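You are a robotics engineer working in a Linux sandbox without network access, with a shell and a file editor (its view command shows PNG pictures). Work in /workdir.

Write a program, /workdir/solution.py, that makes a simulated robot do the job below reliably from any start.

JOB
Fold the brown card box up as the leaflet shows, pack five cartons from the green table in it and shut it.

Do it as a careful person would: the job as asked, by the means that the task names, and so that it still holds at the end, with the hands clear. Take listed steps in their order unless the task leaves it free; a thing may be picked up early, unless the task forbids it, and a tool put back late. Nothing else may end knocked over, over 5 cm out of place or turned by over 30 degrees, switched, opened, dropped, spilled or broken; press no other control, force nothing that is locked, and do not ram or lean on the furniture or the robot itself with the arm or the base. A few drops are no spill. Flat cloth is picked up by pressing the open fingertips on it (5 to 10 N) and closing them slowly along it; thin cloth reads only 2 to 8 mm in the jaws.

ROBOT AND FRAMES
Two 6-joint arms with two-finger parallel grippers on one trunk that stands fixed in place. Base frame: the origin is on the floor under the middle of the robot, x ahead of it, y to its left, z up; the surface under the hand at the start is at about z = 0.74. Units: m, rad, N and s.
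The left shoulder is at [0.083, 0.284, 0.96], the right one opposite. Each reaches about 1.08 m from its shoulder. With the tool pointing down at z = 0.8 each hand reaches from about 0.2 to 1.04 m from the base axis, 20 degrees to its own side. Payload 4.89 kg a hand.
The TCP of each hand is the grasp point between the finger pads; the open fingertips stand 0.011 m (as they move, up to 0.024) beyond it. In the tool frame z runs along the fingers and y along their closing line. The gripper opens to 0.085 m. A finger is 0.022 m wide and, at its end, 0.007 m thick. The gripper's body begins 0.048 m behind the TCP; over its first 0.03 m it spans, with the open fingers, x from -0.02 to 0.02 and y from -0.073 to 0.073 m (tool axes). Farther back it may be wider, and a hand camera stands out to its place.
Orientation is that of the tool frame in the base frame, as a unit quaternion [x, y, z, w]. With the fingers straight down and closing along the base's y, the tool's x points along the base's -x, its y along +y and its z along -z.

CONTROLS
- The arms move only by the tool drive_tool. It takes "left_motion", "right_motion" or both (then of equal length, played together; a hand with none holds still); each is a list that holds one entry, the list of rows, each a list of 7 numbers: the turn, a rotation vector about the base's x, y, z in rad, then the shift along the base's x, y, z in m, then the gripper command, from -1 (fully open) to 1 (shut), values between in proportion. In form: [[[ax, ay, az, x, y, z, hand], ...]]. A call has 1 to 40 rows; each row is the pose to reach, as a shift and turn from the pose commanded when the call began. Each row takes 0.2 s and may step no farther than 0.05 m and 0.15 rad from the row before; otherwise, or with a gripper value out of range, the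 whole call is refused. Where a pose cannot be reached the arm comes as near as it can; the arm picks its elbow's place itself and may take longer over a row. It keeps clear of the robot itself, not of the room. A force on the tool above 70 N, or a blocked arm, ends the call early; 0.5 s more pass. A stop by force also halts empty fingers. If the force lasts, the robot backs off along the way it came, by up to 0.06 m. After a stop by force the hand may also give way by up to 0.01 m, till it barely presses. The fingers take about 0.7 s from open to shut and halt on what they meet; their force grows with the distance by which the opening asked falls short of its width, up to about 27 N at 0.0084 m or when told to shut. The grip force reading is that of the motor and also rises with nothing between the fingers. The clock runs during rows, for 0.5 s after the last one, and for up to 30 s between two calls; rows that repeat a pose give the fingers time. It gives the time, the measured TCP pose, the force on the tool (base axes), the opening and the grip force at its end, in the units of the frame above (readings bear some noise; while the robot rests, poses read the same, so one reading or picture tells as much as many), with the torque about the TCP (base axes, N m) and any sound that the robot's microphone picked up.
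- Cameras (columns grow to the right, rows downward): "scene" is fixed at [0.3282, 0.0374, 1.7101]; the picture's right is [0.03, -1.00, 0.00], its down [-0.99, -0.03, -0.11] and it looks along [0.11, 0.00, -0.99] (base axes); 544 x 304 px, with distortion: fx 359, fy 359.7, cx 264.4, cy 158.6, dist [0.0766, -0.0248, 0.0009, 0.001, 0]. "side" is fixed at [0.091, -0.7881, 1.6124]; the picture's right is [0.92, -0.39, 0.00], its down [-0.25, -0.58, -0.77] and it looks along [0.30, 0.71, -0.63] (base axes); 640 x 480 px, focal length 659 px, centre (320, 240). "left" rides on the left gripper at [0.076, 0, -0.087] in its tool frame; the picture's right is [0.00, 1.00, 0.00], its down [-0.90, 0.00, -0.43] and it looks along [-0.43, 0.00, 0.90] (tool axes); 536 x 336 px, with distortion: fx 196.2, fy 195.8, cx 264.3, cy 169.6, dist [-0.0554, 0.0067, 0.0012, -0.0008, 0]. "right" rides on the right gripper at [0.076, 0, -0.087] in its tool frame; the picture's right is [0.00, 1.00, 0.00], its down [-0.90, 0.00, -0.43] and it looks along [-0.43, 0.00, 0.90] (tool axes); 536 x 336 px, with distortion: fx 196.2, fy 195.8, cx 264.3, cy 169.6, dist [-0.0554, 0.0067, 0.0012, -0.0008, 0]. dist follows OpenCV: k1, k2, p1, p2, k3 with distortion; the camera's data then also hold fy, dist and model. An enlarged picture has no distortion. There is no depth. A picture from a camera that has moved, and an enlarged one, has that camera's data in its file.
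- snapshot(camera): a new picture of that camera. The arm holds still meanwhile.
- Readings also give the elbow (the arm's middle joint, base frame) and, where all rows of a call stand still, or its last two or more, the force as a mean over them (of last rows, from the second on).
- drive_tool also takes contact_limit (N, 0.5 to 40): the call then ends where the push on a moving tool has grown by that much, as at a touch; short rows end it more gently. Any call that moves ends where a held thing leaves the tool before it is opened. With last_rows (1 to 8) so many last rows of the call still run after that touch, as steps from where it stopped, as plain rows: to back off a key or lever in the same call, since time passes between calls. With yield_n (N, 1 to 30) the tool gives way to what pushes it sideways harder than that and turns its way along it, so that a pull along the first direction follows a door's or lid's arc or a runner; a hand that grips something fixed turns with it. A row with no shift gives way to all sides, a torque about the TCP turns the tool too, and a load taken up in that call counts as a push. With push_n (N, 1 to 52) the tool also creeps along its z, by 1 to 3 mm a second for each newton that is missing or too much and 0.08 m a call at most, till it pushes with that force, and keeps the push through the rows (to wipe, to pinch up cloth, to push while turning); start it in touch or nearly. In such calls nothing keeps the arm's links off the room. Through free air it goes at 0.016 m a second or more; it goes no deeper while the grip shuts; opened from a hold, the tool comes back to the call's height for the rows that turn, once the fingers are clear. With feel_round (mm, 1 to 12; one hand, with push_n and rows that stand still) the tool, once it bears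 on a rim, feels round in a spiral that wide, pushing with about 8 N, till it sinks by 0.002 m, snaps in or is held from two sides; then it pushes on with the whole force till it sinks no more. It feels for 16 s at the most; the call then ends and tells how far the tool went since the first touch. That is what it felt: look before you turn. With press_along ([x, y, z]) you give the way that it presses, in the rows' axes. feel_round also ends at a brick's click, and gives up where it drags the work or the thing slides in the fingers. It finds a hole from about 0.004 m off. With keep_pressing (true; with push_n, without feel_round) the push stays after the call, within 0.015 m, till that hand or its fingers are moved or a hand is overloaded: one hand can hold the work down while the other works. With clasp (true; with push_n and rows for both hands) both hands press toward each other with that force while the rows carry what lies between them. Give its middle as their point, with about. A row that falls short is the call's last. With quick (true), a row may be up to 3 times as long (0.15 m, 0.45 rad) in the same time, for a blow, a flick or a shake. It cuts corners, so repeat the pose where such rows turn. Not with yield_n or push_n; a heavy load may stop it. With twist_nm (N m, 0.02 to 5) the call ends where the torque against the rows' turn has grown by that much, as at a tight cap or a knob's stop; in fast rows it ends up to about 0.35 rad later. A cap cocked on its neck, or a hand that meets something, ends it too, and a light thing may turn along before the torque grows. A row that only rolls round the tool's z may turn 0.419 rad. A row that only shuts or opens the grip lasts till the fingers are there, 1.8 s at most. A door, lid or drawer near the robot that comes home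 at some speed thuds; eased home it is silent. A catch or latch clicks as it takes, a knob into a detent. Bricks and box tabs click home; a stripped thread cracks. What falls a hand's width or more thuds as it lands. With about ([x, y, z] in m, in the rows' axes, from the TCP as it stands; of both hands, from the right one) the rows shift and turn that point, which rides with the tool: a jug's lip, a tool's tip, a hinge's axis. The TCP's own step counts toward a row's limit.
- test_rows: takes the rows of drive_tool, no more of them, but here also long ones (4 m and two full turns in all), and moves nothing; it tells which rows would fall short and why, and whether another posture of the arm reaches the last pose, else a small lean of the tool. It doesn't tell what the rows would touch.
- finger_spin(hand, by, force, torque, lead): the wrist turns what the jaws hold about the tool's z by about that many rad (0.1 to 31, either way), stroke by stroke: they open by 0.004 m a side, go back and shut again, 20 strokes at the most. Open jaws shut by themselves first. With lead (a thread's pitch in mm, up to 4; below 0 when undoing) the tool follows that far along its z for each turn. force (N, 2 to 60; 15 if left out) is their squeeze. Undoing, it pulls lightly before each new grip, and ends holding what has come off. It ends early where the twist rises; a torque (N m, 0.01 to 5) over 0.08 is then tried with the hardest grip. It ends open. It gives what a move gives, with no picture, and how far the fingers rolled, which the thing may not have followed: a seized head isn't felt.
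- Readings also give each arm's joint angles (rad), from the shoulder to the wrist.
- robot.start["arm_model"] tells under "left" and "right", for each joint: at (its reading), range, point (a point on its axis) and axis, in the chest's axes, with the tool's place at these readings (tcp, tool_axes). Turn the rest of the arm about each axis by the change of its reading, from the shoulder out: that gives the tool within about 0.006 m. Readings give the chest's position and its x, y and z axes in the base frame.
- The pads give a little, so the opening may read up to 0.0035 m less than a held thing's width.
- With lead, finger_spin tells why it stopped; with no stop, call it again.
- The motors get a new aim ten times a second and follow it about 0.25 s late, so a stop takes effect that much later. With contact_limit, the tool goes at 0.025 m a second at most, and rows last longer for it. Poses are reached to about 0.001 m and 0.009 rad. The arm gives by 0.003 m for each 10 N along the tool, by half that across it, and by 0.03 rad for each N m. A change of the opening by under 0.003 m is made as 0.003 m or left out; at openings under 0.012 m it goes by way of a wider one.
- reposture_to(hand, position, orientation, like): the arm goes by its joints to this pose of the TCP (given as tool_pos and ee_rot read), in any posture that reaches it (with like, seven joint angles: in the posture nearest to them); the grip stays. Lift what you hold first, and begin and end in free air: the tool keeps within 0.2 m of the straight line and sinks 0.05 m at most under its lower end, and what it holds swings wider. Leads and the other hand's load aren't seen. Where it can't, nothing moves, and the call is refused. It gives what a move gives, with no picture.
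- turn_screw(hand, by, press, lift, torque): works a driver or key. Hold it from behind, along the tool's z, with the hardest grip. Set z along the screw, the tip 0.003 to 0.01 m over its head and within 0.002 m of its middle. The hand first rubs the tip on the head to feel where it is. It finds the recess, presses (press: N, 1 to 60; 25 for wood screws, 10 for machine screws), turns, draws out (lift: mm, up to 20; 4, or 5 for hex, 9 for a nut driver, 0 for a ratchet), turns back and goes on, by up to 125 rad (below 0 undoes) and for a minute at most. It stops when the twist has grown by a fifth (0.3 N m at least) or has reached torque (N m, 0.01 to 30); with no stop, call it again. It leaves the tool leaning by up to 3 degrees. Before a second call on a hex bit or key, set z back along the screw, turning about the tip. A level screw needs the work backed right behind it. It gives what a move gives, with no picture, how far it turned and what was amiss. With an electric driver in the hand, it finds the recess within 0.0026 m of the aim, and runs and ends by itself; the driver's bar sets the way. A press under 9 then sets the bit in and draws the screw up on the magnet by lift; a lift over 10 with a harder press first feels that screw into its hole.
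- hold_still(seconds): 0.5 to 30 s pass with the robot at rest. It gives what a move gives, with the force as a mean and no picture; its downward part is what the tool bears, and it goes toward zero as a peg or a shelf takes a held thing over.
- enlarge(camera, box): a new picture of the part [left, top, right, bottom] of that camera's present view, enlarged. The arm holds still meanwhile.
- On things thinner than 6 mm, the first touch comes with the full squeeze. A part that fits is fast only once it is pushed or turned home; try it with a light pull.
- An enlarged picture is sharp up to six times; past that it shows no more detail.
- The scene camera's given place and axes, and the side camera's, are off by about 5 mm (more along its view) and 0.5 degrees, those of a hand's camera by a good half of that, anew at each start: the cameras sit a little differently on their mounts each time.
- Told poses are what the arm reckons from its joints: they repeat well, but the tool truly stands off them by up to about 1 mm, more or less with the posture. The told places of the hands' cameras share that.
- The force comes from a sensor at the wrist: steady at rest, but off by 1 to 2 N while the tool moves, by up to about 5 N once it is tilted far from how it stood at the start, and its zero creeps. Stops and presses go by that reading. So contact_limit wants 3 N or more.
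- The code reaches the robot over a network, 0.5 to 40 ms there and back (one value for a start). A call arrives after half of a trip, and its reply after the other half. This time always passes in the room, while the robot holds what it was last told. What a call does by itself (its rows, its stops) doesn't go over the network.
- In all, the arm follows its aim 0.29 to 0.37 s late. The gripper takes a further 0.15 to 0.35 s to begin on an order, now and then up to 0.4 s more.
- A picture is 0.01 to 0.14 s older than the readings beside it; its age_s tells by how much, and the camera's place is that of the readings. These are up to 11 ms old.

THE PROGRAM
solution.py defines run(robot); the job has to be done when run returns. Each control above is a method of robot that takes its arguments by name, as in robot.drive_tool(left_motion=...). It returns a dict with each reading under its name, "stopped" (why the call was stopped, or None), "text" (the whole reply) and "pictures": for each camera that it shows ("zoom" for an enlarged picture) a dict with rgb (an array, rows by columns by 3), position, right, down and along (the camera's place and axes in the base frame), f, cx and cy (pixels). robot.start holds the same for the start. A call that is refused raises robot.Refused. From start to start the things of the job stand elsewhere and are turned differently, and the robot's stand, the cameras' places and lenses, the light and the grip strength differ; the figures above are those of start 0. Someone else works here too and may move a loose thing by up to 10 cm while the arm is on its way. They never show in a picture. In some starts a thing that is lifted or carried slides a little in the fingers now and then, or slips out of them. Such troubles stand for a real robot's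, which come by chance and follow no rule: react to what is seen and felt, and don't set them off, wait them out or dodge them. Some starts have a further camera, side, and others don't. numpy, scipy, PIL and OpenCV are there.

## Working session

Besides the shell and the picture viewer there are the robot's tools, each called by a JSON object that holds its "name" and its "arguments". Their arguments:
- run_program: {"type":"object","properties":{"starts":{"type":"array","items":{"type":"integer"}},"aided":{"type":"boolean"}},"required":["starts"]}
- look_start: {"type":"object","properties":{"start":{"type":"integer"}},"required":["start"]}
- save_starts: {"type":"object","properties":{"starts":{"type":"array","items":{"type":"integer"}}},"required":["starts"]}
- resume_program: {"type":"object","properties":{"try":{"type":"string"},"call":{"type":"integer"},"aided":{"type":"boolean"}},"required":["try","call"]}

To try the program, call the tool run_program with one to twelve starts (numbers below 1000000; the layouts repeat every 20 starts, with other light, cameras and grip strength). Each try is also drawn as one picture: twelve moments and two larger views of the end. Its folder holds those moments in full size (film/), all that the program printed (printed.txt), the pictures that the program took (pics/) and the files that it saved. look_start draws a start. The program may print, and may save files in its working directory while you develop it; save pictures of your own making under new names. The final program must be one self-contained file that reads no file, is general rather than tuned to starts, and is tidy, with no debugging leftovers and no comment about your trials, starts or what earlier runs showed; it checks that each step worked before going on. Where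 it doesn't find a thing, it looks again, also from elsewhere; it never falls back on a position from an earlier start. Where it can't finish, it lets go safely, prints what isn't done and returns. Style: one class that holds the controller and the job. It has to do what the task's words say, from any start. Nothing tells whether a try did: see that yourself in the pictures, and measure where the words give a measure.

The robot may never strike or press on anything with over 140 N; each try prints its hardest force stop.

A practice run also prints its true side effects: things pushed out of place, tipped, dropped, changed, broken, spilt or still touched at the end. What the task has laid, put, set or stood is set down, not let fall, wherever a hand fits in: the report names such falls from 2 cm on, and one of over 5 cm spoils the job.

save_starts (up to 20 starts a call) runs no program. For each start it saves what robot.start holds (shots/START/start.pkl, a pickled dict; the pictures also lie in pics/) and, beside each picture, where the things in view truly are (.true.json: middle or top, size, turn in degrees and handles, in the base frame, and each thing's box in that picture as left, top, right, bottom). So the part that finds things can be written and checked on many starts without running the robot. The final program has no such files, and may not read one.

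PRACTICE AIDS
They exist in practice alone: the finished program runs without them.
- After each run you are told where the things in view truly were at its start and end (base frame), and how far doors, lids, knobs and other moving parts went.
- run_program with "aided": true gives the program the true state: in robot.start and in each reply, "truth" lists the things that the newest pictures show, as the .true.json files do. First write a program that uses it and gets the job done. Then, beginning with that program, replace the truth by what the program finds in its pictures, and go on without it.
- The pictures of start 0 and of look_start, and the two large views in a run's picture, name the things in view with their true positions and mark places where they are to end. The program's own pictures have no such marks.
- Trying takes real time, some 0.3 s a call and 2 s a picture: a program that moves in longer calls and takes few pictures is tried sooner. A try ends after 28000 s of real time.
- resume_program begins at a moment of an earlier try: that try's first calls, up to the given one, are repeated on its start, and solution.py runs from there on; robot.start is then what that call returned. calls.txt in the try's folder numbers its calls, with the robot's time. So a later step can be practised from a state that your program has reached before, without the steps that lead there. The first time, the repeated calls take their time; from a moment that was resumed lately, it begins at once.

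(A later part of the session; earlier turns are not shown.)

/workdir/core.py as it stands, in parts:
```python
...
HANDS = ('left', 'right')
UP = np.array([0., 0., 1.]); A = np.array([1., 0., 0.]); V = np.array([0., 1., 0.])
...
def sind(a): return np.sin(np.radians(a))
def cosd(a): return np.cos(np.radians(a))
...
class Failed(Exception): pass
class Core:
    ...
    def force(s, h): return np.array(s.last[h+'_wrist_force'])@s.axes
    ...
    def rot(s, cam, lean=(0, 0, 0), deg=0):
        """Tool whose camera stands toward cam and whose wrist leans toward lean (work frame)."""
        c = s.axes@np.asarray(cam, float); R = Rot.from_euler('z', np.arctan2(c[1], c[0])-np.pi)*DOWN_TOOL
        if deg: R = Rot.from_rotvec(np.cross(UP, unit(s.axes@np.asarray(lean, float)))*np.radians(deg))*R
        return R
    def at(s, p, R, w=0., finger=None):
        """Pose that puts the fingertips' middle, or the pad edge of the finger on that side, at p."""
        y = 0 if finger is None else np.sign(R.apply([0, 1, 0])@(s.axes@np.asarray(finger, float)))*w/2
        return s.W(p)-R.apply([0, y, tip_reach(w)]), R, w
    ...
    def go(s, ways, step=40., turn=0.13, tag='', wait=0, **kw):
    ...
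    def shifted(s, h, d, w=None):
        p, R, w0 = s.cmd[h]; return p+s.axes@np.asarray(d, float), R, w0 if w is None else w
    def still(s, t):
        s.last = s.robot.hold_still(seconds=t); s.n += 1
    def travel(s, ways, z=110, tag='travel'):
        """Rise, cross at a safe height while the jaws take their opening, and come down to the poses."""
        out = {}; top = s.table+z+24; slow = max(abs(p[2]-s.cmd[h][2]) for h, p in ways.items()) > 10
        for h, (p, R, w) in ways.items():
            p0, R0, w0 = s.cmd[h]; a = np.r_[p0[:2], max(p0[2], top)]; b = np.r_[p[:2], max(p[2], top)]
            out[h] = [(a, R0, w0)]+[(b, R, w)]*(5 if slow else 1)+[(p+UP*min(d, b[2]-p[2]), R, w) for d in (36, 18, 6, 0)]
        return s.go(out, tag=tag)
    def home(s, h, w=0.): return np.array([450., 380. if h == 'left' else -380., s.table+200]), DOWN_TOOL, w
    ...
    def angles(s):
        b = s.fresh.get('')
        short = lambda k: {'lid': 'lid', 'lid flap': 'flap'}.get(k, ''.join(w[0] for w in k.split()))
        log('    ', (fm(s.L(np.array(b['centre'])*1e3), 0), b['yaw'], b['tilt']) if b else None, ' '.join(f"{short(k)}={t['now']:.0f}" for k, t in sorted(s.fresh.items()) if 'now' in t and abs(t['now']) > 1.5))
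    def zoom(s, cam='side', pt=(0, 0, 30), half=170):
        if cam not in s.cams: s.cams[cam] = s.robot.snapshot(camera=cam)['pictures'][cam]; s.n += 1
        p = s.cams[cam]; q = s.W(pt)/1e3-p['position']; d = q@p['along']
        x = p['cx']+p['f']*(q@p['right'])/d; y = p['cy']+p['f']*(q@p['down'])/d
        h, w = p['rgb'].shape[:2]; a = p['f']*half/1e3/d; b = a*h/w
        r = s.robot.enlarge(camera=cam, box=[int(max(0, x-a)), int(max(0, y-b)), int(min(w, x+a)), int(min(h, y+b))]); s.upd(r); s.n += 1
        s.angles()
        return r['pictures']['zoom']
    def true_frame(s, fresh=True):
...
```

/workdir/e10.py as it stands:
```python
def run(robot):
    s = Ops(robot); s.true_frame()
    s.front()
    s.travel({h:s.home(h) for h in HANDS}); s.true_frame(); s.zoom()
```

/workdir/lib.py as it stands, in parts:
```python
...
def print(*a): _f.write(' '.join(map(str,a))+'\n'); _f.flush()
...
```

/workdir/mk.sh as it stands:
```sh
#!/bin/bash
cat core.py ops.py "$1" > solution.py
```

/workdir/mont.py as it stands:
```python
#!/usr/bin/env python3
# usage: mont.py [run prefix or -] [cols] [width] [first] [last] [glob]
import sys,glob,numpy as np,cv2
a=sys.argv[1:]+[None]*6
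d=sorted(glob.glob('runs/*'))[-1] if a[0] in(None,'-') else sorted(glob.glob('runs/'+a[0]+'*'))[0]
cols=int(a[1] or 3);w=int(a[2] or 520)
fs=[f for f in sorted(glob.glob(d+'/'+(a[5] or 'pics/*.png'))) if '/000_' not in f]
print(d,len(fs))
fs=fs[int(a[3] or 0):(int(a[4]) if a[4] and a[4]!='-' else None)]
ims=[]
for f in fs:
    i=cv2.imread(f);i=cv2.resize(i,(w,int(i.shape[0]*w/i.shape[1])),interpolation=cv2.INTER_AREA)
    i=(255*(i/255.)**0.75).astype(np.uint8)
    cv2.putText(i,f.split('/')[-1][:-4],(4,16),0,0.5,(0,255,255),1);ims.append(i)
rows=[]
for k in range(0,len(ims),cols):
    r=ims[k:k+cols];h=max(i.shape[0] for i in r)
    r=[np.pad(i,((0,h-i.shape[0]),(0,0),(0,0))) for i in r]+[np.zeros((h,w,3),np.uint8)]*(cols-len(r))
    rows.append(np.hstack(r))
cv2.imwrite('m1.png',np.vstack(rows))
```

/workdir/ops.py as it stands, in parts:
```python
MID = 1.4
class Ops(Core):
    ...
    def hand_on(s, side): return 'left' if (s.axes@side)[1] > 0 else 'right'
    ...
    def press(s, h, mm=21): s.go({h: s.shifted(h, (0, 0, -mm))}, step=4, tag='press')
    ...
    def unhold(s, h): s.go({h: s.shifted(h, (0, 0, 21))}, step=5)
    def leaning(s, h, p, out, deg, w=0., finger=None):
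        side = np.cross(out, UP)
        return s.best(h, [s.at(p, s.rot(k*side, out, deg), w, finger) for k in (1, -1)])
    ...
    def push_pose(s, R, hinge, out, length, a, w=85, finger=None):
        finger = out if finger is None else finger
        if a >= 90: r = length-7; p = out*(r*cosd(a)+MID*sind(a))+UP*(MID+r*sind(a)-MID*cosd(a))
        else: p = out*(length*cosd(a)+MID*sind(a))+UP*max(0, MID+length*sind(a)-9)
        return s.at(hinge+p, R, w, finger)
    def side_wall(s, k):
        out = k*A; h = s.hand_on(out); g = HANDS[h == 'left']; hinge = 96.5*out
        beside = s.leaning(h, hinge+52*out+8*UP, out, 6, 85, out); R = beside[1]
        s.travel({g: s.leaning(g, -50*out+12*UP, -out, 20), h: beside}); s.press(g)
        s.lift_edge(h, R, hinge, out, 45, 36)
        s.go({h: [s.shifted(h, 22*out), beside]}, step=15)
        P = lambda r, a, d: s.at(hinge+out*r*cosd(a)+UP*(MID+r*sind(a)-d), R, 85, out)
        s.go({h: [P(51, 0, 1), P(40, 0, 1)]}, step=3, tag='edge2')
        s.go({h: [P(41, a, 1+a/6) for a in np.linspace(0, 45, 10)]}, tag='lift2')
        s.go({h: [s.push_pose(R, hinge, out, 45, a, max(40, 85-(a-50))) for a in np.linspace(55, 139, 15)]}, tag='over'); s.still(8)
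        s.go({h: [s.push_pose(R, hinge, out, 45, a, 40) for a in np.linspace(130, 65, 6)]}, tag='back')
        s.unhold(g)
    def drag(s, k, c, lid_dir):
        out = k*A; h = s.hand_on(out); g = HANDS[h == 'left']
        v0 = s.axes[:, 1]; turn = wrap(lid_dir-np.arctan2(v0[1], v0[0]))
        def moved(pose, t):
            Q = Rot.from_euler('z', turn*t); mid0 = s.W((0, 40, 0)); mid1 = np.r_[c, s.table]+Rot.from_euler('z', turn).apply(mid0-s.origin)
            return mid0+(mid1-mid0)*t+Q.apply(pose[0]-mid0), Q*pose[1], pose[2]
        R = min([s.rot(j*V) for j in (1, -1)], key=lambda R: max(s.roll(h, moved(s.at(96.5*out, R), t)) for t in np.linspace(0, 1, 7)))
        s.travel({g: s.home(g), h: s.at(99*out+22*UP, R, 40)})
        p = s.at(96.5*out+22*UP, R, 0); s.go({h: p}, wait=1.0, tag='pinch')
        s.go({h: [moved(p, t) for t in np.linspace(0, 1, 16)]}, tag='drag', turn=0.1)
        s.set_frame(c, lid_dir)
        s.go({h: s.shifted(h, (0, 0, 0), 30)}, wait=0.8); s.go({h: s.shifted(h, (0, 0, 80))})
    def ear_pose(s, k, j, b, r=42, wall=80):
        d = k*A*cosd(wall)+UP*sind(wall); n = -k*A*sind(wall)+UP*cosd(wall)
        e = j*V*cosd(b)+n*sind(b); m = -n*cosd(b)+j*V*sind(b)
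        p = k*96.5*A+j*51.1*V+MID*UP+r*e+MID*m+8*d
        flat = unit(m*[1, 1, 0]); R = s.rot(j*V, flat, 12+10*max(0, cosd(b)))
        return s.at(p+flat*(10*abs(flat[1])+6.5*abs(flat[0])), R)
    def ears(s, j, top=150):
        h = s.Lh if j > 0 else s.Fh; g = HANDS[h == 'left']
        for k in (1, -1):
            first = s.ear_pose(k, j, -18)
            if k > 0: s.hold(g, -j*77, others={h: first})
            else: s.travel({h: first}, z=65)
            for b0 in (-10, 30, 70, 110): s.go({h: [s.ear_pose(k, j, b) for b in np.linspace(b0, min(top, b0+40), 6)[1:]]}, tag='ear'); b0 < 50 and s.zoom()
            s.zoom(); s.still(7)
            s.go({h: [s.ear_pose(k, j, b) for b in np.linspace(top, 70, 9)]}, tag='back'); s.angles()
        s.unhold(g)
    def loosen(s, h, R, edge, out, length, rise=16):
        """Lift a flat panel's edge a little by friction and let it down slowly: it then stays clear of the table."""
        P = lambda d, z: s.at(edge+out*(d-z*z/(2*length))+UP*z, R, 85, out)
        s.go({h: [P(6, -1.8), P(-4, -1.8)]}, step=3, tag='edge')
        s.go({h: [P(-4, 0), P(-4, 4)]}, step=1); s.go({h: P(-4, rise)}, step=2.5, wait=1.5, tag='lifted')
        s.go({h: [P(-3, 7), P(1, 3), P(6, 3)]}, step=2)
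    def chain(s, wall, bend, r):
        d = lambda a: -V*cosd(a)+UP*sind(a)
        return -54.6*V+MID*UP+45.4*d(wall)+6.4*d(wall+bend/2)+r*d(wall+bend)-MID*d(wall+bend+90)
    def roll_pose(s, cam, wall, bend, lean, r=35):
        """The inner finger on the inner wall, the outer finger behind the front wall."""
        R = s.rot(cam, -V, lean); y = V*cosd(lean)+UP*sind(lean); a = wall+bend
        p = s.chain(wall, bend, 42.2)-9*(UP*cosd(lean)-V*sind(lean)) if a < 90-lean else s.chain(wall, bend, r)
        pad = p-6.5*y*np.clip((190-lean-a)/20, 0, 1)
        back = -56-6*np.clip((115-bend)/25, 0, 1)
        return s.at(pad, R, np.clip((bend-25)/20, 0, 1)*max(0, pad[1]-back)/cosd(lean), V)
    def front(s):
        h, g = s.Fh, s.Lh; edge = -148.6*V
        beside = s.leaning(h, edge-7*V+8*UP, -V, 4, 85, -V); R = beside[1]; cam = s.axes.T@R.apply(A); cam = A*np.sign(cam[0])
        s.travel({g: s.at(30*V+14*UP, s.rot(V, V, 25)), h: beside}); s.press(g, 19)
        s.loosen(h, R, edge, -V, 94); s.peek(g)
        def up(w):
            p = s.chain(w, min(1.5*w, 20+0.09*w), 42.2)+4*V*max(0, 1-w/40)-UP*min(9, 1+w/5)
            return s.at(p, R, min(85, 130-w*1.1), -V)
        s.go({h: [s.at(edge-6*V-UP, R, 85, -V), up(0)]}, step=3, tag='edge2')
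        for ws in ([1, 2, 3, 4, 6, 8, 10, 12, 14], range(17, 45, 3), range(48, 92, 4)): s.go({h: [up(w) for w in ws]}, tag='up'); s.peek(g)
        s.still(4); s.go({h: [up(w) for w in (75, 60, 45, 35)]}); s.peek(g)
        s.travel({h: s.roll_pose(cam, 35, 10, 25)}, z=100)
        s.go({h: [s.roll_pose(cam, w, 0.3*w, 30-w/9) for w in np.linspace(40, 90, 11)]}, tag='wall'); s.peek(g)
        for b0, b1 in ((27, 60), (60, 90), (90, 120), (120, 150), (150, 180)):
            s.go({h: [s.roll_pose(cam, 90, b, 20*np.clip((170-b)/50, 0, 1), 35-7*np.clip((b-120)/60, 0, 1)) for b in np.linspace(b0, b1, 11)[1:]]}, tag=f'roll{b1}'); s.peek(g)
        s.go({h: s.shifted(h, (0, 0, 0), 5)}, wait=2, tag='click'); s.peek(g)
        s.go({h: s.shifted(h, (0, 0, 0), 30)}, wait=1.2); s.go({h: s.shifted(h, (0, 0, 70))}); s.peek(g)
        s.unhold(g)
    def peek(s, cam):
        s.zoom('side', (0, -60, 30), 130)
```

```bash
cd /workdir && python3 - <<'E'
s=open('ops.py').read()
i=s.index('    def side_wall'); j=s.index('    def drag')
s=s[:i]+'''    def side_wall(s, k, top=157):
        out = k*A; h = s.hand_on(out); g = HANDS[h == 'left']; hinge = 96.5*out
        beside = s.leaning(h, hinge+52*out+8*UP, out, 4, 85, out); R = beside[1]
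        s.travel({g: s.leaning(g, -50*out+12*UP, -out, 20), h: beside}); s.press(g)
        s.loosen(h, R, hinge+45*out, out, 45)
        P = lambda r, a, d: s.at(hinge+out*r*cosd(a)+UP*(MID+r*sind(a)-d), R, 85, out)
        s.go({h: [P(51, 0, 2), P(41, 0, 2)]}, step=3, tag='edge2')
        s.go({h: [P(41, a, 2+a/7) for a in np.linspace(0, 45, 14)]}, tag='lift2')
        s.go({h: [s.push_pose(R, hinge, out, 45, a, max(40, 85-(a-50))) for a in np.r_[np.linspace(55, 133, 14), np.linspace(136, top, 8)]]}, tag='over'); s.zoom(); s.still(9)
        s.go({h: [s.push_pose(R, hinge, out, 45, a, 40) for a in np.linspace(140, 65, 7)]}, tag='back')
        s.unhold(g)
'''+s[j:]
s=s.replace("def ear_pose(s, k, j, b, r=42, wall=80)","def ear_pose(s, k, j, b, r=42, wall=86)").replace("s.ear_pose(k, j, -18)","s.ear_pose(k, j, -27)")
s=s.replace("""            for b0 in (-10, 30, 70, 110): s.go({h: [s.ear_pose(k, j, b) for b in np.linspace(b0, min(top, b0+40), 6)[1:]]}, tag='ear'); b0 < 50 and s.zoom()
            s.zoom(); s.still(7)
            s.go({h: [s.ear_pose(k, j, b) for b in np.linspace(top, 70, 9)]}, tag='back'); s.angles()""","""            s.go({h: [s.ear_pose(k, j, b) for b in np.linspace(-18, top, 22)]}, tag='ear'); s.still(7)
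            s.go({h: [s.ear_pose(k, j, b) for b in np.linspace(top, 62, 9)]}, tag='back')""")
s=s.replace("""        return -54.6*V+MID*UP+45.4*d(wall)+6.4*d(wall+bend/2)""","""        first = min(bend/2, 10)+np.clip(0.93*(bend-20), 0, 82)
        return -54.6*V+MID*UP+45.4*d(wall)+6.4*d(wall+first)""")
s=s.replace("range(48, 92, 4)","range(48, 86, 4)").replace("s.roll_pose(cam, w, 0.3*w, 30-w/9) for w in np.linspace(40, 90, 11)","s.roll_pose(cam, w, 0.2*w, 30-w/9) for w in np.linspace(40, 90, 11)").replace("((27, 60),","((18, 60),")
s=s.replace("""tag=f'roll{b1}'); s.peek(g)
""","""tag=f'roll{b1}'); s.peek(g)
            if s.force(h)[2] > 30: raise Failed('jam')
""")
open('ops.py','w').write(s)
E
cat > e9.py <<'E'
def run(robot):
    s = Ops(robot); s.true_frame()
    s.side_wall(1); s.true_frame(); s.angles()
    s.side_wall(-1); s.true_frame(); s.angles()
    s.drag(1,np.array([535.,-40.]),np.pi/2); s.zoom(); s.true_frame()
    s.ears(-1,135); s.true_frame(); s.ears(1)
    s.travel({h:s.home(h) for h in HANDS}); s.true_frame(); s.zoom()
    s.front()
    s.travel({h:s.home(h) for h in HANDS}); s.true_frame(); s.zoom()
E
./mk.sh e9.py
```

```text
(no output)
```

{"name": "resume_program", "arguments": {"try": "013_start14", "call": 30, "aided": true}}

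```text
start 14: the program ran to its end; ended at 326 s after 100 calls; force stops 0; side effects: none; picture: runs/022_start14/film.png
truly, at the start (base frame, m): brown card box middle [0.545, -0.071, 0.741], turned -86.0 degrees; carton middle [0.485, 0.217, 0.751], turned -31.0 degrees; brown card box inside top [0.546, -0.071, 0.743], turned -86.0 degrees; carton middle [0.656, 0.24, 0.751], turned -30.0 degrees; carton middle [0.602, -0.372, 0.751], turned -33.0 degrees; carton middle [0.624, -0.258, 0.751], turned 27.0 degrees; carton middle [0.653, 0.136, 0.751], turned -16.0 degrees; brown card box left side middle [0.537, 0.047, 0.741], turned to 0.0 degrees (shut 90.0, open 0.0); brown card box left back ear middle [0.613, 0.052, 0.741], turned to 0.0 degrees (shut 90.0, open 0.0); brown card box left front ear middle [0.457, 0.042, 0.741], turned to -0.0 degrees (shut 90.0, open 0.0); brown card box left lid wing middle [0.689, 0.046, 0.741], turned to 0.0 degrees (shut 90.0, open 0.0); brown card box back wall middle [0.622, -0.066, 0.741], turned to -0.0 degrees (shut 90.0, open 0.0); brown card box front wall middle [0.467, -0.076, 0.741], turned to -0.0 degrees (shut 90.0, open 0.0); brown card box right back ear middle [0.629, -0.185, 0.741], turned to 0.0 degrees (shut 90.0, open 0.0); brown card box wall top middle [0.442, -0.078, 0.741], turned to -0.0 degrees (shut 90.0, open 0.0); brown card box right lid wing middle [0.703, -0.169, 0.741], turned to 0.0 degrees (shut 90.0, open 0.0)
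truly, at the end (base frame, m): brown card box middle [0.535, -0.039, 0.742], turned -1.0 degrees; carton middle [0.42, -0.481, 0.751], turned 0.0 degrees; brown card box inside top [0.535, -0.037, 0.743], turned -1.0 degrees; carton middle [0.42, 0.42, 0.751], turned 0.0 degrees; carton middle [0.54, 0.42, 0.751], turned 0.0 degrees; carton middle [0.66, 0.42, 0.751], turned 0.0 degrees; carton middle [0.602, -0.372, 0.751], turned -33.0 degrees; brown card box lid flap middle [0.538, 0.178, 0.742], turned to -0.0 degrees (shut 90.0, open 0.0); brown card box inner wall middle [0.534, -0.114, 0.805], turned to 1.4 degrees (shut 90.0, open 0.0); brown card box wall top middle [0.533, -0.12, 0.781], turned to 49.7 degrees (shut 90.0, open 0.0); brown card box left lid wing middle [0.429, 0.115, 0.742], turned to 0.1 degrees (shut 90.0, open 0.0); brown card box front wall middle [0.534, -0.107, 0.76], turned to 52.8 degrees (shut 90.0, open 0.0); brown card box left front ear middle [0.465, -0.091, 0.765], turned to 85.4 degrees (shut 90.0, open 0.0); brown card box lid middle [0.537, 0.111, 0.742], turned to 0.0 degrees (shut 90.0, open 0.0); brown card box right front ear middle [0.603, -0.093, 0.765], turned to 85.4 degrees (shut 90.0, open 0.0); brown card box left side middle [0.437, -0.037, 0.764], turned to 87.4 degrees (shut 90.0, open 0.0)
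truly, parts that move: brown card box left side turns from 90 (shut) to 0 (open) degrees: 0 at the start, 0 to 148.3 on the way, 87.4 at the end; brown card box left back ear turns from 90 (shut) to 0 (open) degrees: 0 at the start, -21.5 to 150.2 on the way, 88.8 at the end; brown card box left front ear turns from 90 (shut) to 0 (open) degrees: -0 at the start, -35.4 to 135.5 on the way, 85.4 at the end; brown card box left lid wing turns from 90 (shut) to 0 (open) degrees: 0 at the start, 0 to 0.1 on the way, 0.1 at the end; brown card box back wall turns from 90 (shut) to 0 (open) degrees: -0 at the start, -0.1 to 0.1 on the way, -0 at the end; brown card box front wall turns from 90 (shut) to 0 (open) degrees: -0 at the start, -0 to 93.9 on the way, 52.8 at the end; brown card box right back ear turns from 90 (shut) to 0 (open) degrees: 0 at the start, -42.4 to 149.6 on the way, 88 at the end; brown card box wall top turns from 90 (shut) to 0 (open) degrees: -0 at the start, -0 to 85.3 on the way, 49.7 at the end
```

```bash
cd /workdir && ./lg | cut -c1-200; ./mont.py - 4 320 3 - 'pics/*zoom.png'
```

```text
frame [544.6 -71.3] 3.9
#2 t=53 travel |l [-50 0 12] F[0.3 -0.1 0.0] w0.0 |r [106 -0 11] F[0.1 -0.3 0.2] w85.1
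#3 t=55 press |l [-50 0 3] e[-0.5 0.2 12.5] F[-3.4 -6.4 27.2] w0.0
#4 t=57 edge |l F[-4 -6 27] |r [99 -0 3] e[3.5 -0.4 1.6] F[10.8 0.8 3.8] w85.5
#5 t=59  |l F[-4 -6 27] |r [98 -1 7] e[3.4 -0.6 -0.1] F[10.0 2.5 -0.5] w85.5
#6 t=63 lifted |l F[-4 -6 27] |r [96 -1 19] e[3.2 -0.7 -0.5] F[10.4 1.7 0.0] w85.5
#7 t=65  |l F[-4 -6 28] |r [105 -0 6] F[1.3 -0.1 -0.4] w85.1
#8 t=67 edge2 |l F[-4 -5 27] |r [98 -1 3] e[2.9 -0.6 0.3] F[9.7 -1.7 2.3] w85.5
#9 t=71 lift2 |l F[-4 -5 26] |r [87 -0 28] e[4.1 -0.2 3.2] F[14.3 -1.1 7.8] w85.5
#10 t=76 over |l F[-4 -4 26] |r [44 -0 25] e[1.6 -0.4 5.5] F[6.0 -1.4 13.3] w42.2
     ('[-0 0 1]', -86.0, 0) rbe=-24 rfe=-24 rs=146
#14 t=87 back |l F[-4 -4 26] |r [97 -1 35] F[0.1 0.5 0.0] w40.3
#15 t=89  |l [-51 0 12] F[0.0 0.2 -1.2] w0.0
frame [545.2 -71.2] 3.72
     ('[-0 -0 2]', -86.0, 0) rbe=-20 rfe=-20 rs=89
#17 t=92 travel |l [-106 0 11] F[0.1 0.1 0.6] w85.1 |r [50 -1 12] F[-0.0 0.8 0.4] w0.0
#18 t=94 press |r [51 1 3] e[0.2 0.5 12.4] F[-1.5 -3.8 33.1] w0.0
#19 t=97 edge |l [-97 0 3] e[-2.3 0.0 1.6] F[-8.0 0.0 3.9] w85.5 |r F[-1 -4 33]
#20 t=99  |l [-97 -0 7] e[-2.4 -0.4 -0.3] F[-6.0 -0.6 -1.6] w85.1 |r F[2 -4 32]
#21 t=102 lifted |l [-94 -0 19] e[-2.0 -0.1 -0.4] F[-7.1 -0.6 -1.4] w85.5 |r F[3 -3 31]
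#22 t=105  |l [-105 -0 6] F[0.6 0.2 -0.1] w85.1 |r F[3 -3 32]
#23 t=106 edge2 |l [-97 0 3] e[-1.5 0.5 0.6] F[-6.3 1.1 1.4] w85.5 |r F[3 -4 31]
#24 t=110 lift2 |l [-87 0 27] e[-3.6 0.4 1.7] F[-11.2 -1.4 4.1] w85.5 |r F[3 -3 31]
#25 t=115 over |l [-44 -0 25] e[-1.3 -0.0 5.6] F[-6.8 -1.1 12.3] w42.2 |r F[2 -3 31]
     ('[1 -0 1]', -86.0, 0) lfe=-22 ls=145 rbe=-19 rfe=-17 rs=75
#28 t=126 back |l [-97 -0 35] F[0.9 0.1 0.0] w40.3 |r F[3 -3 32]
#29 t=128  |r [50 -1 12] F[0.9 0.9 0.1] w0.0
frame [544.6 -72.0] 3.97
     ('[0 0 2]', -86.0, 0) lfe=-17 ls=88 rbe=-19 rfe=-17 rs=75
#31 t=133 travel |l [-457 -63 176] F[0.5 0.5 -0.2] w0.0 |r [99 0 22] F[0.2 0.6 -0.2] w39.9
#32 t=135 pinch |r [97 -0 21] F[0.9 0.9 -0.1] w2.7
#33 t=142 drag |r [-26 88 22] F[1.0 0.5 0.1] w2.7
frame [535.0 -40.0] 90.0
#34 t=144  |r [96 0 22] F[0.4 -1.0 0.0] w30.0
#35 t=145  |r [96 0 102] F[0.8 -0.1 -0.3] w30.0
     ('[-0 1 2]', 0.0, 0) rbe=-19 rfe=-17 rs=89
frame [534.8 -39.5] 89.6
#38 t=150 travel |l [0 77 16] F[-0.2 -0.4 -0.3] w84.7 |r [127 -83 8] F[0.2 -0.3 1.4] w0.0
#39 t=152 press |l [1 77 7] e[0.5 -0.4 12.0] F[-6.5 -2.5 29.3] w85.5
#40 t=157 ear |l F[-6 -3 29] |r [58 -31 12] F[0.5 -0.9 0.3] w0.0
#42 t=167 back |l F[-6 -3 29] |r [66 -83 12] F[0.8 -0.3 -0.1] w0.0
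#43 t=170 travel |l F[-6 -2 29] |r [-127 -83 8] F[-0.6 0.5 0.0] w0.0
#44 t=175 ear |l F[-6 -3 29] |r [-59 -31 12] F[1.6 -0.7 0.1] w0.0
#46 t=185 back |l F[-5 -2 29] |r [-67 -83 12] F[1.0 -0.5 0.2] w0.0
#47 t=187  |l [0 77 16] F[-0.3 -0.3 -1.2] w84.7
frame [535.0 -39.1] 89.66
#49 t=191 travel |l [127 83 8] F[1.4 -1.4 1.5] w0.0 |r [-1 -77 15] F[1.3 -0.6 0.5] w85.1
#50 t=193 press |l F[1 -2 1] |r [0 -77 7] e[0.0 0.5 11.6] F[-6.5 -0.4 32.6] w85.5
#51 t=198 ear |l [65 21 11] F[-0.9 1.8 -0.7] w0.0 |r F[-5 0 32]
#53 t=208 back |l [66 82 12] F[0.3 -1.0 -0.1] w0.0 |r F[-5 -1 32]
#54 t=211 travel |l [-127 84 9] F[-0.2 2.0 -0.4] w0.0 |r F[-5 0 32]
#55 t=217 ear |l [-65 21 11] F[1.3 0.1 0.5] w0.0 |r F[-4 -0 32]
#57 t=227 back |l [-66 83 12] F[-0.1 0.3 -1.2] w0.0 |r F[-4 -0 32]
#58 t=228  |r [-1 -77 16] F[1.1 -0.9 0.1] w85.1
#59 t=234 travel |l [-87 418 176] F[0.1 -0.4 -0.1] w0.0 |r [-83 -341 176] F[0.5 -0.4 0.5] w0.0
frame [535.3 -39.1] 89.57
     ('[-0 0 2]', 0.0, 0) lfe=79 ls=83 rfe=79
#62 t=239 travel |l [1 30 14] e[1.3 -0.4 -0.3] F[0.0 -0.2 -0.4] w0.0 |r [-0 -113 11] F[0.6 0.1 0.5] w84.7
#63 t=241 press |l [1 30 7] e[1.3 -0.5 12.5] F[-7.4 2.3 31.7] w0.0
#64 t=243 edge |l F[-6 3 31] |r [-0 -107 3] e[-0.1 -4.3 1.2] F[0.7 -14.8 4.5] w85.5
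#65 t=245  |l F[-5 3 31] |r [-0 -106 7] e[-0.1 -3.7 -0.5] F[1.2 -12.2 0.4] w85.5
#66 t=248 lifted |l F[-4 4 31] |r [-0 -104 19] e[-0.2 -2.9 0.0] F[1.6 -10.0 0.8] w85.5
#67 t=251  |l F[-4 4 31] |r [-1 -111 6] F[0.3 -1.1 0.3] w84.7
     ('[1 1 1]', -1.0, 0) lbe=89 lfe=79 rbe=88 rfe=79 rs=84
#69 t=253 edge2 |l F[-3 4 31] |r [-1 -106 3] e[-0.6 -3.3 0.5] F[-1.6 -14.4 2.7] w85.5
#70 t=255 up |l F[-4 4 31] |r [-0 -97 38] e[-0.4 -1.7 0.2] F[2.2 -7.0 0.8] w85.5
     ('[2 1 1]', -1.0, 0) fw=14 iw=10 lbe=89 lfe=79 rbe=88 rfe=79 rs=84 wt=11
#72 t=258 up |l F[-3 4 31] |r [-1 -68 72] F[-0.9 -3.7 1.5] w83.2
     ('[2 1 1]', -1.0, 0) fw=43 iw=11 lbe=89 lfe=79 rbe=88 rfe=80 rs=84 wt=12
#74 t=261 up |l F[-3 4 31] |r [-1 -26 85] F[1.6 -3.2 0.0] w38.4
     ('[2 1 1]', -1.0, 0) fw=91 iw=6 lbe=89 lfe=91 ls=81 rbe=88 rs=81 wt=8
#77 t=267  |l F[-3 4 31] |r [-1 -76 62] F[0.6 -0.4 0.3] w85.1
     ('[2 1 1]', -1.0, 0) fw=50 lbe=89 lfe=79 rbe=88 rfe=80 rs=81
#79 t=270 travel |l F[-2 3 31] |r [-1 -129 50] F[0.9 -0.8 0.1] w0.0
#80 t=273 wall |l F[-2 3 31] |r [-1 -50 85] F[0.6 -3.0 -0.2] w0.0
     ('[2 0 1]', -1.0, 0) fw=91 iw=7 lbe=89 lfe=91 rbe=88 rfe=91 rs=80 wt=8
#82 t=276 roll60 |l F[-2 3 31] |r [-0 -44 64] e[-0.4 -0.2 2.5] F[0.8 -2.8 5.6] w39.9
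     ('[2 0 1]', -1.0, 0) fw=94 iw=12 lbe=89 lfe=113 rbe=88 rfe=114 rs=80 wt=26
#84 t=279 roll90 |l F[-1 2 30] |r [-0 -37 45] e[-0.2 0.4 3.4] F[1.4 -0.8 6.9] w55.5
     ('[2 0 1]', -1.0, 0) fw=92 iw=12 lbe=89 lfe=103 rbe=88 rfe=103 rs=80 wt=49
#86 t=282 roll120 |l F[-1 3 30] |r [1 -39 28] e[0.4 -2.3 4.1] F[-0.7 -8.3 9.6] w46.4
     ('[2 0 1]', -1.0, 0) fw=91 iw=7 lbe=89 lfe=98 rbe=88 rfe=98 rs=83 wt=53
#88 t=285 roll150 |l F[-1 2 30] |r [0 -45 23] e[0.2 -0.8 3.8] F[3.2 -4.2 8.4] w39.9
     ('[2 0 1]', -1.0, 0) fw=84 iw=10 lbe=89 lfe=91 rbe=88 rfe=91 rs=85 wt=72
#90 t=302 roll180 |l F[-1 2 30] |r [-0 -50 22] e[-0.3 1.0 2.0] F[1.4 1.5 4.5] w37.2
     ('[2 0 1]', -1.0, 0) fw=82 iw=9 lbe=89 lfe=89 rbe=88 rfe=89 rs=87 wt=85
#92 t=310 click |l F[-1 1 30] |r [-0 -50 22] e[-0.3 0.9 2.0] F[1.4 0.8 4.6] w36.9
     ('[2 0 1]', -1.0, 0) fw=82 iw=8 lbe=89 lfe=89 rbe=88 rfe=89 rs=87 wt=85
#94 t=318  |l F[-1 1 30] |r [0 -50 23] e[-0.1 1.1 3.7] F[1.0 -0.7 5.2] w35.0
#95 t=319  |l F[-1 0 4] |r [-1 -51 89] F[0.2 0.0 0.3] w30.0 STOP stopped in row 2 (right hand): the held thing left the tool; the commanded pose is now the measured one
     ('[2 0 1]', -1.0, 0) fw=53 lbe=89 lfe=85 ls=87 rbe=88 rs=87 wt=50
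#97 t=321  |l [0 30 15] F[0.2 -0.2 -1.0] w0.0
#98 t=326 travel |l [-88 419 175] F[1.2 -0.5 0.3] w0.0 |r [-83 -341 176] F[-0.0 0.3 -0.4] w0.0
frame [534.8 -38.6] 89.09
     ('[0 -0 2]', -1.0, 0) fw=53 lfe=85 ls=87 rfe=85 wt=50
runs/022_start14 18
```

View /workdir/m1.png

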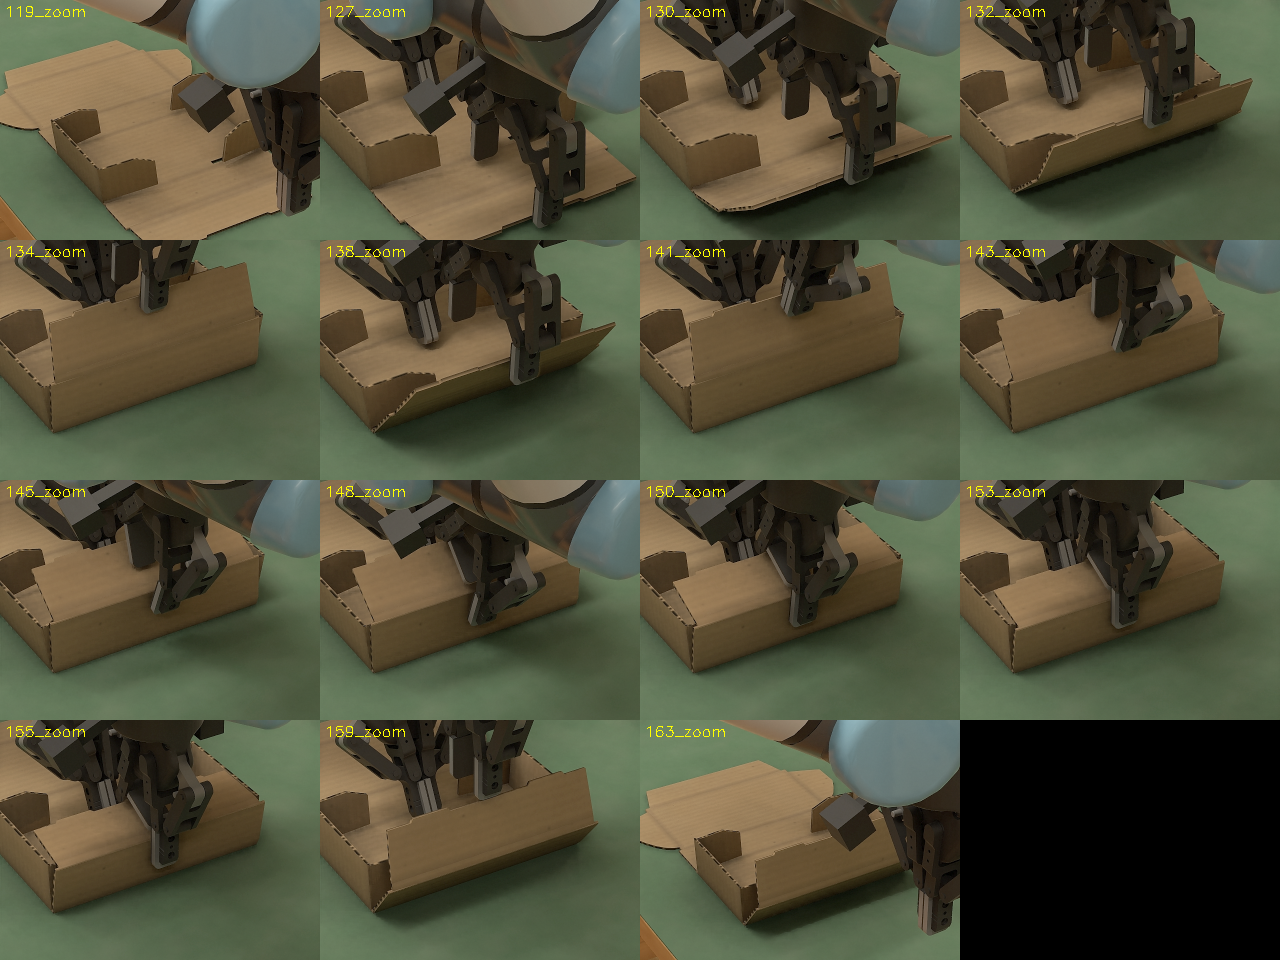

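```bash
cd /workdir
python3 - <<'E'
s=open('ops.py').read()
i=s.index('    def roll_pose'); j=s.index('    def peek')
s=s[:i]+'''    def roll_pose(s, wall, bend):
        """The shut fingers' end on the inner wall."""
        lean = np.interp(bend, [70, 110, 150, 180], [20, 5, -8, -12]); r = np.interp(bend, [18, 70, 110, 150, 180], [28, 30, 39, 38, 34])
        a = wall+bend; normal = -V*sind(a)-UP*cosd(a)
        return s.at(s.chain(wall, bend, r)+normal*10*abs(sind(a+lean)), s.rot(-V, -V, lean))
    def front(s):
        h, g = s.Fh, s.Lh; edge = -148.6*V
        beside = s.leaning(h, edge-7*V+8*UP, -V, 4, 85, -V); R = beside[1]
        s.travel({g: s.at(35*V+14*UP, s.rot(V, V, 28)), h: beside}); s.press(g, 22)
        s.loosen(h, R, edge, -V, 94)
        def up(w):
            p = s.chain(w, min(1.5*w, 20), 42.2)+4*V*max(0, 1-w/40)-UP*min(9, 1+w/5)
            return s.at(p, R, min(85, 130-w*1.1), -V)
        s.go({h: [s.at(edge-6*V-UP, R, 85, -V), up(0)]}, step=3, tag='edge2')
        s.go({h: [up(w) for w in [1, 2, 3, 4, 6, 8, 10, 12, 14, *range(17, 45, 3), *range(48, 82, 4)]]}, tag='up'); s.peek(g)
        s.still(3); s.go({h: [up(w) for w in (70, 55, 40, 30)]}); s.peek(g)
        s.travel({h: s.roll_pose(30, 5)}, z=100)
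        s.go({h: [s.roll_pose(w, 0.2*w) for w in np.linspace(40, 90, 11)]}, tag='wall'); s.peek(g)
        for b0, b1 in ((18, 60), (60, 90), (90, 120), (120, 150), (150, 170), (170, 185), (185, 197)):
            s.go({h: [s.roll_pose(90, b) for b in np.linspace(b0, b1, 9)[1:]]}, tag=f'roll{b1}'); s.peek(g)
            if np.linalg.norm(s.force(h)) > 35: raise Failed('jam')
        s.go({h: s.shifted(h, (0, 15, 0))}, step=5); s.go({h: s.shifted(h, (0, 0, 70))}); s.peek(g)
        s.unhold(g)
'''+s[j:]
open('ops.py','w').write(s)
E
./mk.sh e10.py; grep " 23[34]\." runs/022_start14/calls.txt
```

```text
89 233.8 s drive_tool
90 233.8 s snapshot
91 233.9 s enlarge
```

{"name": "resume_program", "arguments": {"try": "022_start14", "call": 89, "aided": true}}

```text
start 14: the program ran to its end; ended at 299 s after 38 calls; force stops 0; side effects: none; picture: runs/023_start14/film.png
truly, at the start (base frame, m): brown card box middle [0.545, -0.071, 0.741], turned -86.0 degrees; carton middle [0.485, 0.217, 0.751], turned -31.0 degrees; brown card box inside top [0.546, -0.071, 0.743], turned -86.0 degrees; carton middle [0.656, 0.24, 0.751], turned -30.0 degrees; carton middle [0.602, -0.372, 0.751], turned -33.0 degrees; carton middle [0.624, -0.258, 0.751], turned 27.0 degrees; carton middle [0.653, 0.136, 0.751], turned -16.0 degrees; brown card box left side middle [0.537, 0.047, 0.741], turned to 0.0 degrees (shut 90.0, open 0.0); brown card box left back ear middle [0.613, 0.052, 0.741], turned to 0.0 degrees (shut 90.0, open 0.0); brown card box left front ear middle [0.457, 0.042, 0.741], turned to -0.0 degrees (shut 90.0, open 0.0); brown card box left lid wing middle [0.689, 0.046, 0.741], turned to 0.0 degrees (shut 90.0, open 0.0);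 brown card box back wall middle [0.622, -0.066, 0.741], turned to -0.0 degrees (shut 90.0, open 0.0); brown card box front wall middle [0.467, -0.076, 0.741], turned to -0.0 degrees (shut 90.0, open 0.0); brown card box right back ear middle [0.629, -0.185, 0.741], turned to 0.0 degrees (shut 90.0, open 0.0); brown card box wall top middle [0.442, -0.078, 0.741], turned to -0.0 degrees (shut 90.0, open 0.0); brown card box right lid wing middle [0.703, -0.169, 0.741], turned to 0.0 degrees (shut 90.0, open 0.0)
truly, at the end (base frame, m): brown card box middle [0.536, -0.039, 0.742], turned -1.0 degrees; carton middle [0.42, -0.481, 0.751], turned 0.0 degrees; brown card box inside top [0.536, -0.037, 0.743], turned -1.0 degrees; carton middle [0.42, 0.42, 0.751], turned 0.0 degrees; carton middle [0.54, 0.42, 0.751], turned 0.0 degrees; carton middle [0.66, 0.42, 0.751], turned 0.0 degrees; carton middle [0.602, -0.372, 0.751], turned -33.0 degrees; brown card box inner wall middle [0.534, -0.155, 0.783], turned to 2.5 degrees (shut 90.0, open 0.0); brown card box lid flap middle [0.539, 0.178, 0.742], turned to -0.0 degrees (shut 90.0, open 0.0); brown card box wall top middle [0.534, -0.134, 0.768], turned to 1.0 degrees (shut 90.0, open 0.0); brown card box left lid wing middle [0.43, 0.114, 0.742], turned to 0.1 degrees (shut 90.0, open 0.0); brown card box left front ear middle [0.463, -0.094, 0.768], turned to 79.4 degrees (shut 90.0, open 0.0); brown card box front wall middle [0.535, -0.113, 0.754], turned to 32.7 degrees (shut 90.0, open 0.0); brown card box lid middle [0.538, 0.11, 0.742], turned to 0.2 degrees (shut 90.0, open 0.0); brown card box right front ear middle [0.607, -0.097, 0.768], turned to 79.4 degrees (shut 90.0, open 0.0); brown card box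 left side middle [0.436, -0.037, 0.764], turned to 80.6 degrees (shut 90.0, open 0.0)
truly, parts that move: brown card box left side turns from 90 (shut) to 0 (open) degrees: 0 at the start, 0 to 148.3 on the way, 80.6 at the end; brown card box left back ear turns from 90 (shut) to 0 (open) degrees: 0 at the start, -35.3 to 150.2 on the way, 88.9 at the end; brown card box left front ear turns from 90 (shut) to 0 (open) degrees: -0 at the start, -35.4 to 135.5 on the way, 79.4 at the end; brown card box left lid wing turns from 90 (shut) to 0 (open) degrees: 0 at the start, 0 to 0.1 on the way, 0.1 at the end; brown card box back wall turns from 90 (shut) to 0 (open) degrees: -0 at the start, -0.1 to 0.1 on the way, -0 at the end; brown card box front wall turns from 90 (shut) to 0 (open) degrees: -0 at the start, -0 to 83.1 on the way, 32.7 at the end; brown card box right back ear turns from 90 (shut) to 0 (open) degrees: 0 at the start, -42.4 to 149.6 on the way, 88 at the end; brown card box wall top turns from 90 (shut) to 0 (open) degrees: -0 at the start, -0 to 7.4 on the way, 1 at the end
```

```bash
cd /workdir && ./lg | cut -c1-230; ./mont.py - 4 320 2 - 'pics/*zoom.png'
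```

```text
frame [535.3 -39.1] 89.57
#2 t=239 travel |l [0 36 14] F[0.0 0.0 -0.4] w0.0 |r [1 -113 11] F[0.4 0.1 0.2] w84.7
#3 t=241 press |l [0 35 8] e[0.3 0.6 15.7] F[-9.6 2.4 38.8] w0.0
#4 t=243 edge |l F[-8 3 39] |r [0 -107 3] e[0.0 -4.4 1.3] F[-0.8 -11.3 3.8] w85.5
#5 t=245  |l F[-7 4 39] |r [0 -106 7] e[0.0 -3.7 0.3] F[1.5 -12.8 0.2] w85.5
#6 t=248 lifted |l F[-6 5 38] |r [0 -104 20] e[0.0 -2.9 0.7] F[1.7 -9.4 1.1] w85.5
#7 t=251  |l F[-6 4 38] |r [-0 -112 6] F[0.6 -0.8 0.1] w84.7
#8 t=253 edge2 |l F[-5 4 38] |r [-0 -105 3] e[-0.1 -3.0 0.7] F[1.8 -12.9 1.6] w85.5
#9 t=259 up |l F[-4 4 38] |r [-0 -36 87] F[1.6 -2.5 -0.1] w42.2
     ('[2 1 1]', -1.0, 0) fw=83 iw=6 lbe=89 lfe=88 rbe=88 rfe=88 wt=7
#13 t=264  |l F[-4 3 38] |r [-1 -83 56] F[1.4 -0.6 0.5] w84.7
     ('[2 0 1]', -1.0, 0) fw=44 lbe=89 lfe=79 rbe=88 rfe=79
#15 t=270 travel |l F[-3 3 38] |r [-1 -128 36] F[1.9 -0.9 1.2] w0.0
#16 t=273 wall |l F[-2 2 38] |r [-1 -54 83] F[1.0 -1.1 0.3] w0.0
     ('[3 0 1]', -1.0, 0) fw=32 iw=2 lbe=89 lfe=79 rbe=88 rfe=79
#18 t=275 roll60 |l F[-2 2 38] |r [-0 -26 69] F[1.4 -0.5 0.2] w0.0
     ('[3 0 1]', -1.0, 0) fw=32 iw=2 lbe=89 lfe=79 rbe=88 rfe=79
#20 t=277 roll90 |l F[-2 2 38] |r [-1 -14 53] F[1.1 0.0 0.2] w0.0
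     ('[3 0 1]', -1.0, 0) fw=32 iw=2 lbe=89 lfe=79 rbe=88 rfe=79
#22 t=279 roll120 |l F[-2 2 37] |r [-0 -11 33] F[0.3 0.4 -0.7] w0.0
     ('[3 0 1]', -1.0, 0) fw=32 iw=2 lbe=89 lfe=79 ls=81 rbe=88 rfe=79
#24 t=282 roll150 |l F[-2 5 36] |r [0 -22 21] e[0.1 -1.3 2.6] F[-0.7 -8.1 5.8] w0.0
     ('[3 0 1]', -1.0, 0) fw=32 iw=2 lbe=89 lfe=79 ls=81 rbe=88 rfe=79
#26 t=284 roll170 |l F[-2 3 37] |r [-0 -32 15] F[1.0 -3.4 4.0] w0.0
     ('[3 0 1]', -1.0, 0) fw=32 iw=2 lbe=89 lfe=79 ls=81 rbe=88 rfe=79
#28 t=286 roll185 |l F[-1 2 37] |r [-0 -40 13] F[0.3 0.3 0.4] w0.0
     ('[3 0 1]', -1.0, 0) fw=32 iw=2 lbe=89 lfe=79 ls=81 rbe=88 rfe=79
#30 t=288 roll197 |l F[-2 2 37] |r [-0 -47 11] F[-0.5 0.6 -0.3] w0.0
     ('[3 0 1]', -1.0, 0) fw=32 iw=2 lbe=89 lfe=79 rbe=88 rfe=79
#32 t=290  |l F[-2 4 37] |r [0 -34 10] e[0.2 -2.1 -0.2] F[-0.2 -8.2 -2.6] w0.0
#33 t=292  |l F[-1 1 37] |r [1 -32 81] F[0.4 0.3 0.7] w0.0
     ('[3 0 1]', -1.0, 0) fw=32 iw=2 lbe=89 lfe=79 rbe=88 rfe=79
#35 t=293  |l [1 36 13] F[0.3 -0.1 -0.9] w0.0
#36 t=299 travel |l [-88 419 176] F[0.7 -0.4 0.2] w0.0 |r [-82 -341 176] F[0.3 0.7 0.0] w0.0
frame [535.9 -38.8] 89.04
     ('[0 -0 2]', -1.0, 0) fw=33 iw=2 lfe=79 ls=81 rfe=79
runs/023_start14 12
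```

View /workdir/runs/023_start14/film.png

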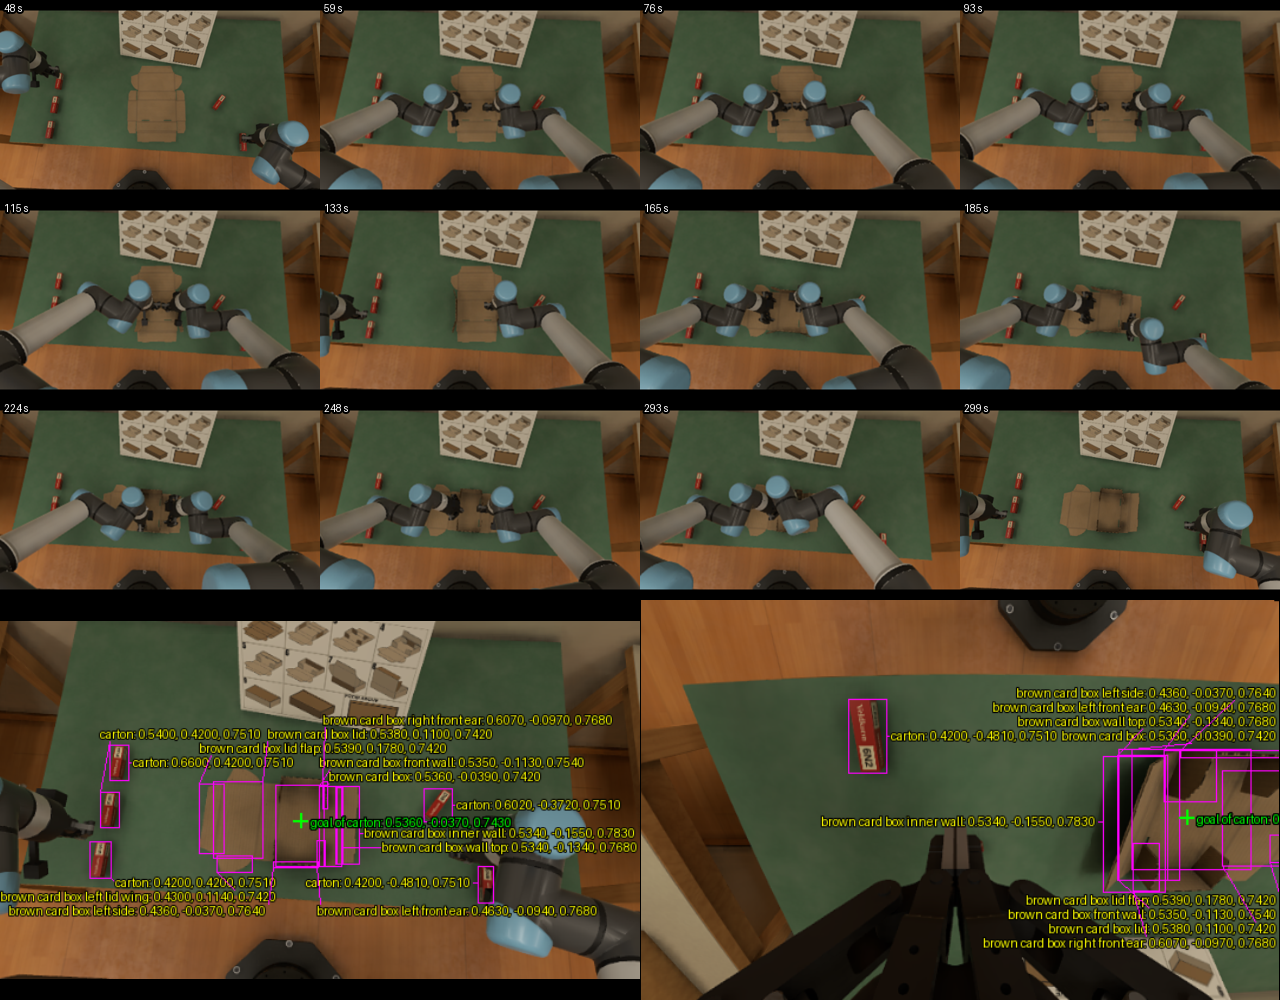

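```bash
cd /workdir && python3 -c "
import pickle,numpy as np
d=pickle.load(open('shots/14/start.pkl','rb'))
import pprint; pprint.pprint(d['arm_model'],width=170,compact=True)
print([k for k in d])
"
```

```text
{'left': {'at': [0.22061, 0.09407, 0.0, 1.78198, 1.87623, 1.57062, 0.22078],
          'axis': [[0.0, 0.0, -1.0], [0.2188, 0.9758, 0.0], [0.0, 0.0, 0.0], [0.2188, 0.9758, 0.0], [-0.2188, -0.9758, 0.0], [0.9758, -0.2188, 0.0003],
                   [-0.0002, 0.0002, 1.0]],
          'point': [[0.06, 0.42, 0.0], [0.0298, 0.2853, 0.0], [0.0298, 0.2853, 0.0], [0.0974, 0.4044, 0.4231], [0.4622, 0.3226, 0.3053], [0.4344, 0.1987, 0.3053],
                    [0.532, 0.1768, 0.2053]],
          'range': [[-2.96706, 2.96706], [-1.65806, 1.95477], [0.0, 0.0], [0.03491, 2.86234], [-1.15192, 4.76475], [-2.96706, 2.96706], [-3.05433, 3.05433]],
          'slides': [False, False, False, False, False, False, False],
          'tcp': [0.5321, 0.1768, 0.0633],
          'tool_axes': [[-1.0, -0.0001, -0.0002], [-0.0001, 1.0, -0.0002], [0.0002, -0.0002, -1.0]]},
 'right': {'at': [-0.18204, 0.32481, 0.0, 1.40534, 1.7291, 1.57097, -0.18221],
           'axis': [[0.0, 0.0, 1.0], [0.181, 0.9835, 0.0], [0.0, 0.0, 0.0], [0.181, 0.9835, 0.0], [-0.181, -0.9835, 0.0], [-0.9835, 0.181, 0.001], [-0.001, 0.0, -1.0]],
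           'point': [[0.06, -0.42, 0.0], [0.085, -0.2843, 0.0], [0.085, -0.2843, 0.0], [0.1947, -0.4377, 0.4028], [0.5753, -0.5077, 0.3406], [0.5983, -0.3828, 0.3406],
                     [0.6966, -0.4009, 0.2405]],
           'range': [[-2.96706, 2.96706], [-1.65806, 1.95477], [0.0, 0.0], [0.03491, 2.86234], [-1.15192, 4.76475], [-2.96706, 2.96706], [-3.05433, 3.05433]],
           'slides': [False, False, False, False, False, False, False],
           'tcp': [0.6964, -0.4009, 0.0984],
           'tool_axes': [[-1.0, -0.0003, 0.001], [-0.0003, 1.0, 0.0], [-0.001, 0.0, -1.0]]}}
['stopped', 'text', 'time_s', 'left_tool_pos', 'left_ee_rot', 'left_wrist_force', 'left_wrist_torque', 'left_gripper_width', 'left_grip_force', 'left_joint angles', 'left_elbow', 'right_tool_pos', 'right_ee_rot', 'right_wrist_force', 'right_wrist_torque', 'right_gripper_width', 'right_grip_force', 'right_joint angles', 'right_elbow', 'chest position', 'chest axes', 'pictures', 'arm_model']
```

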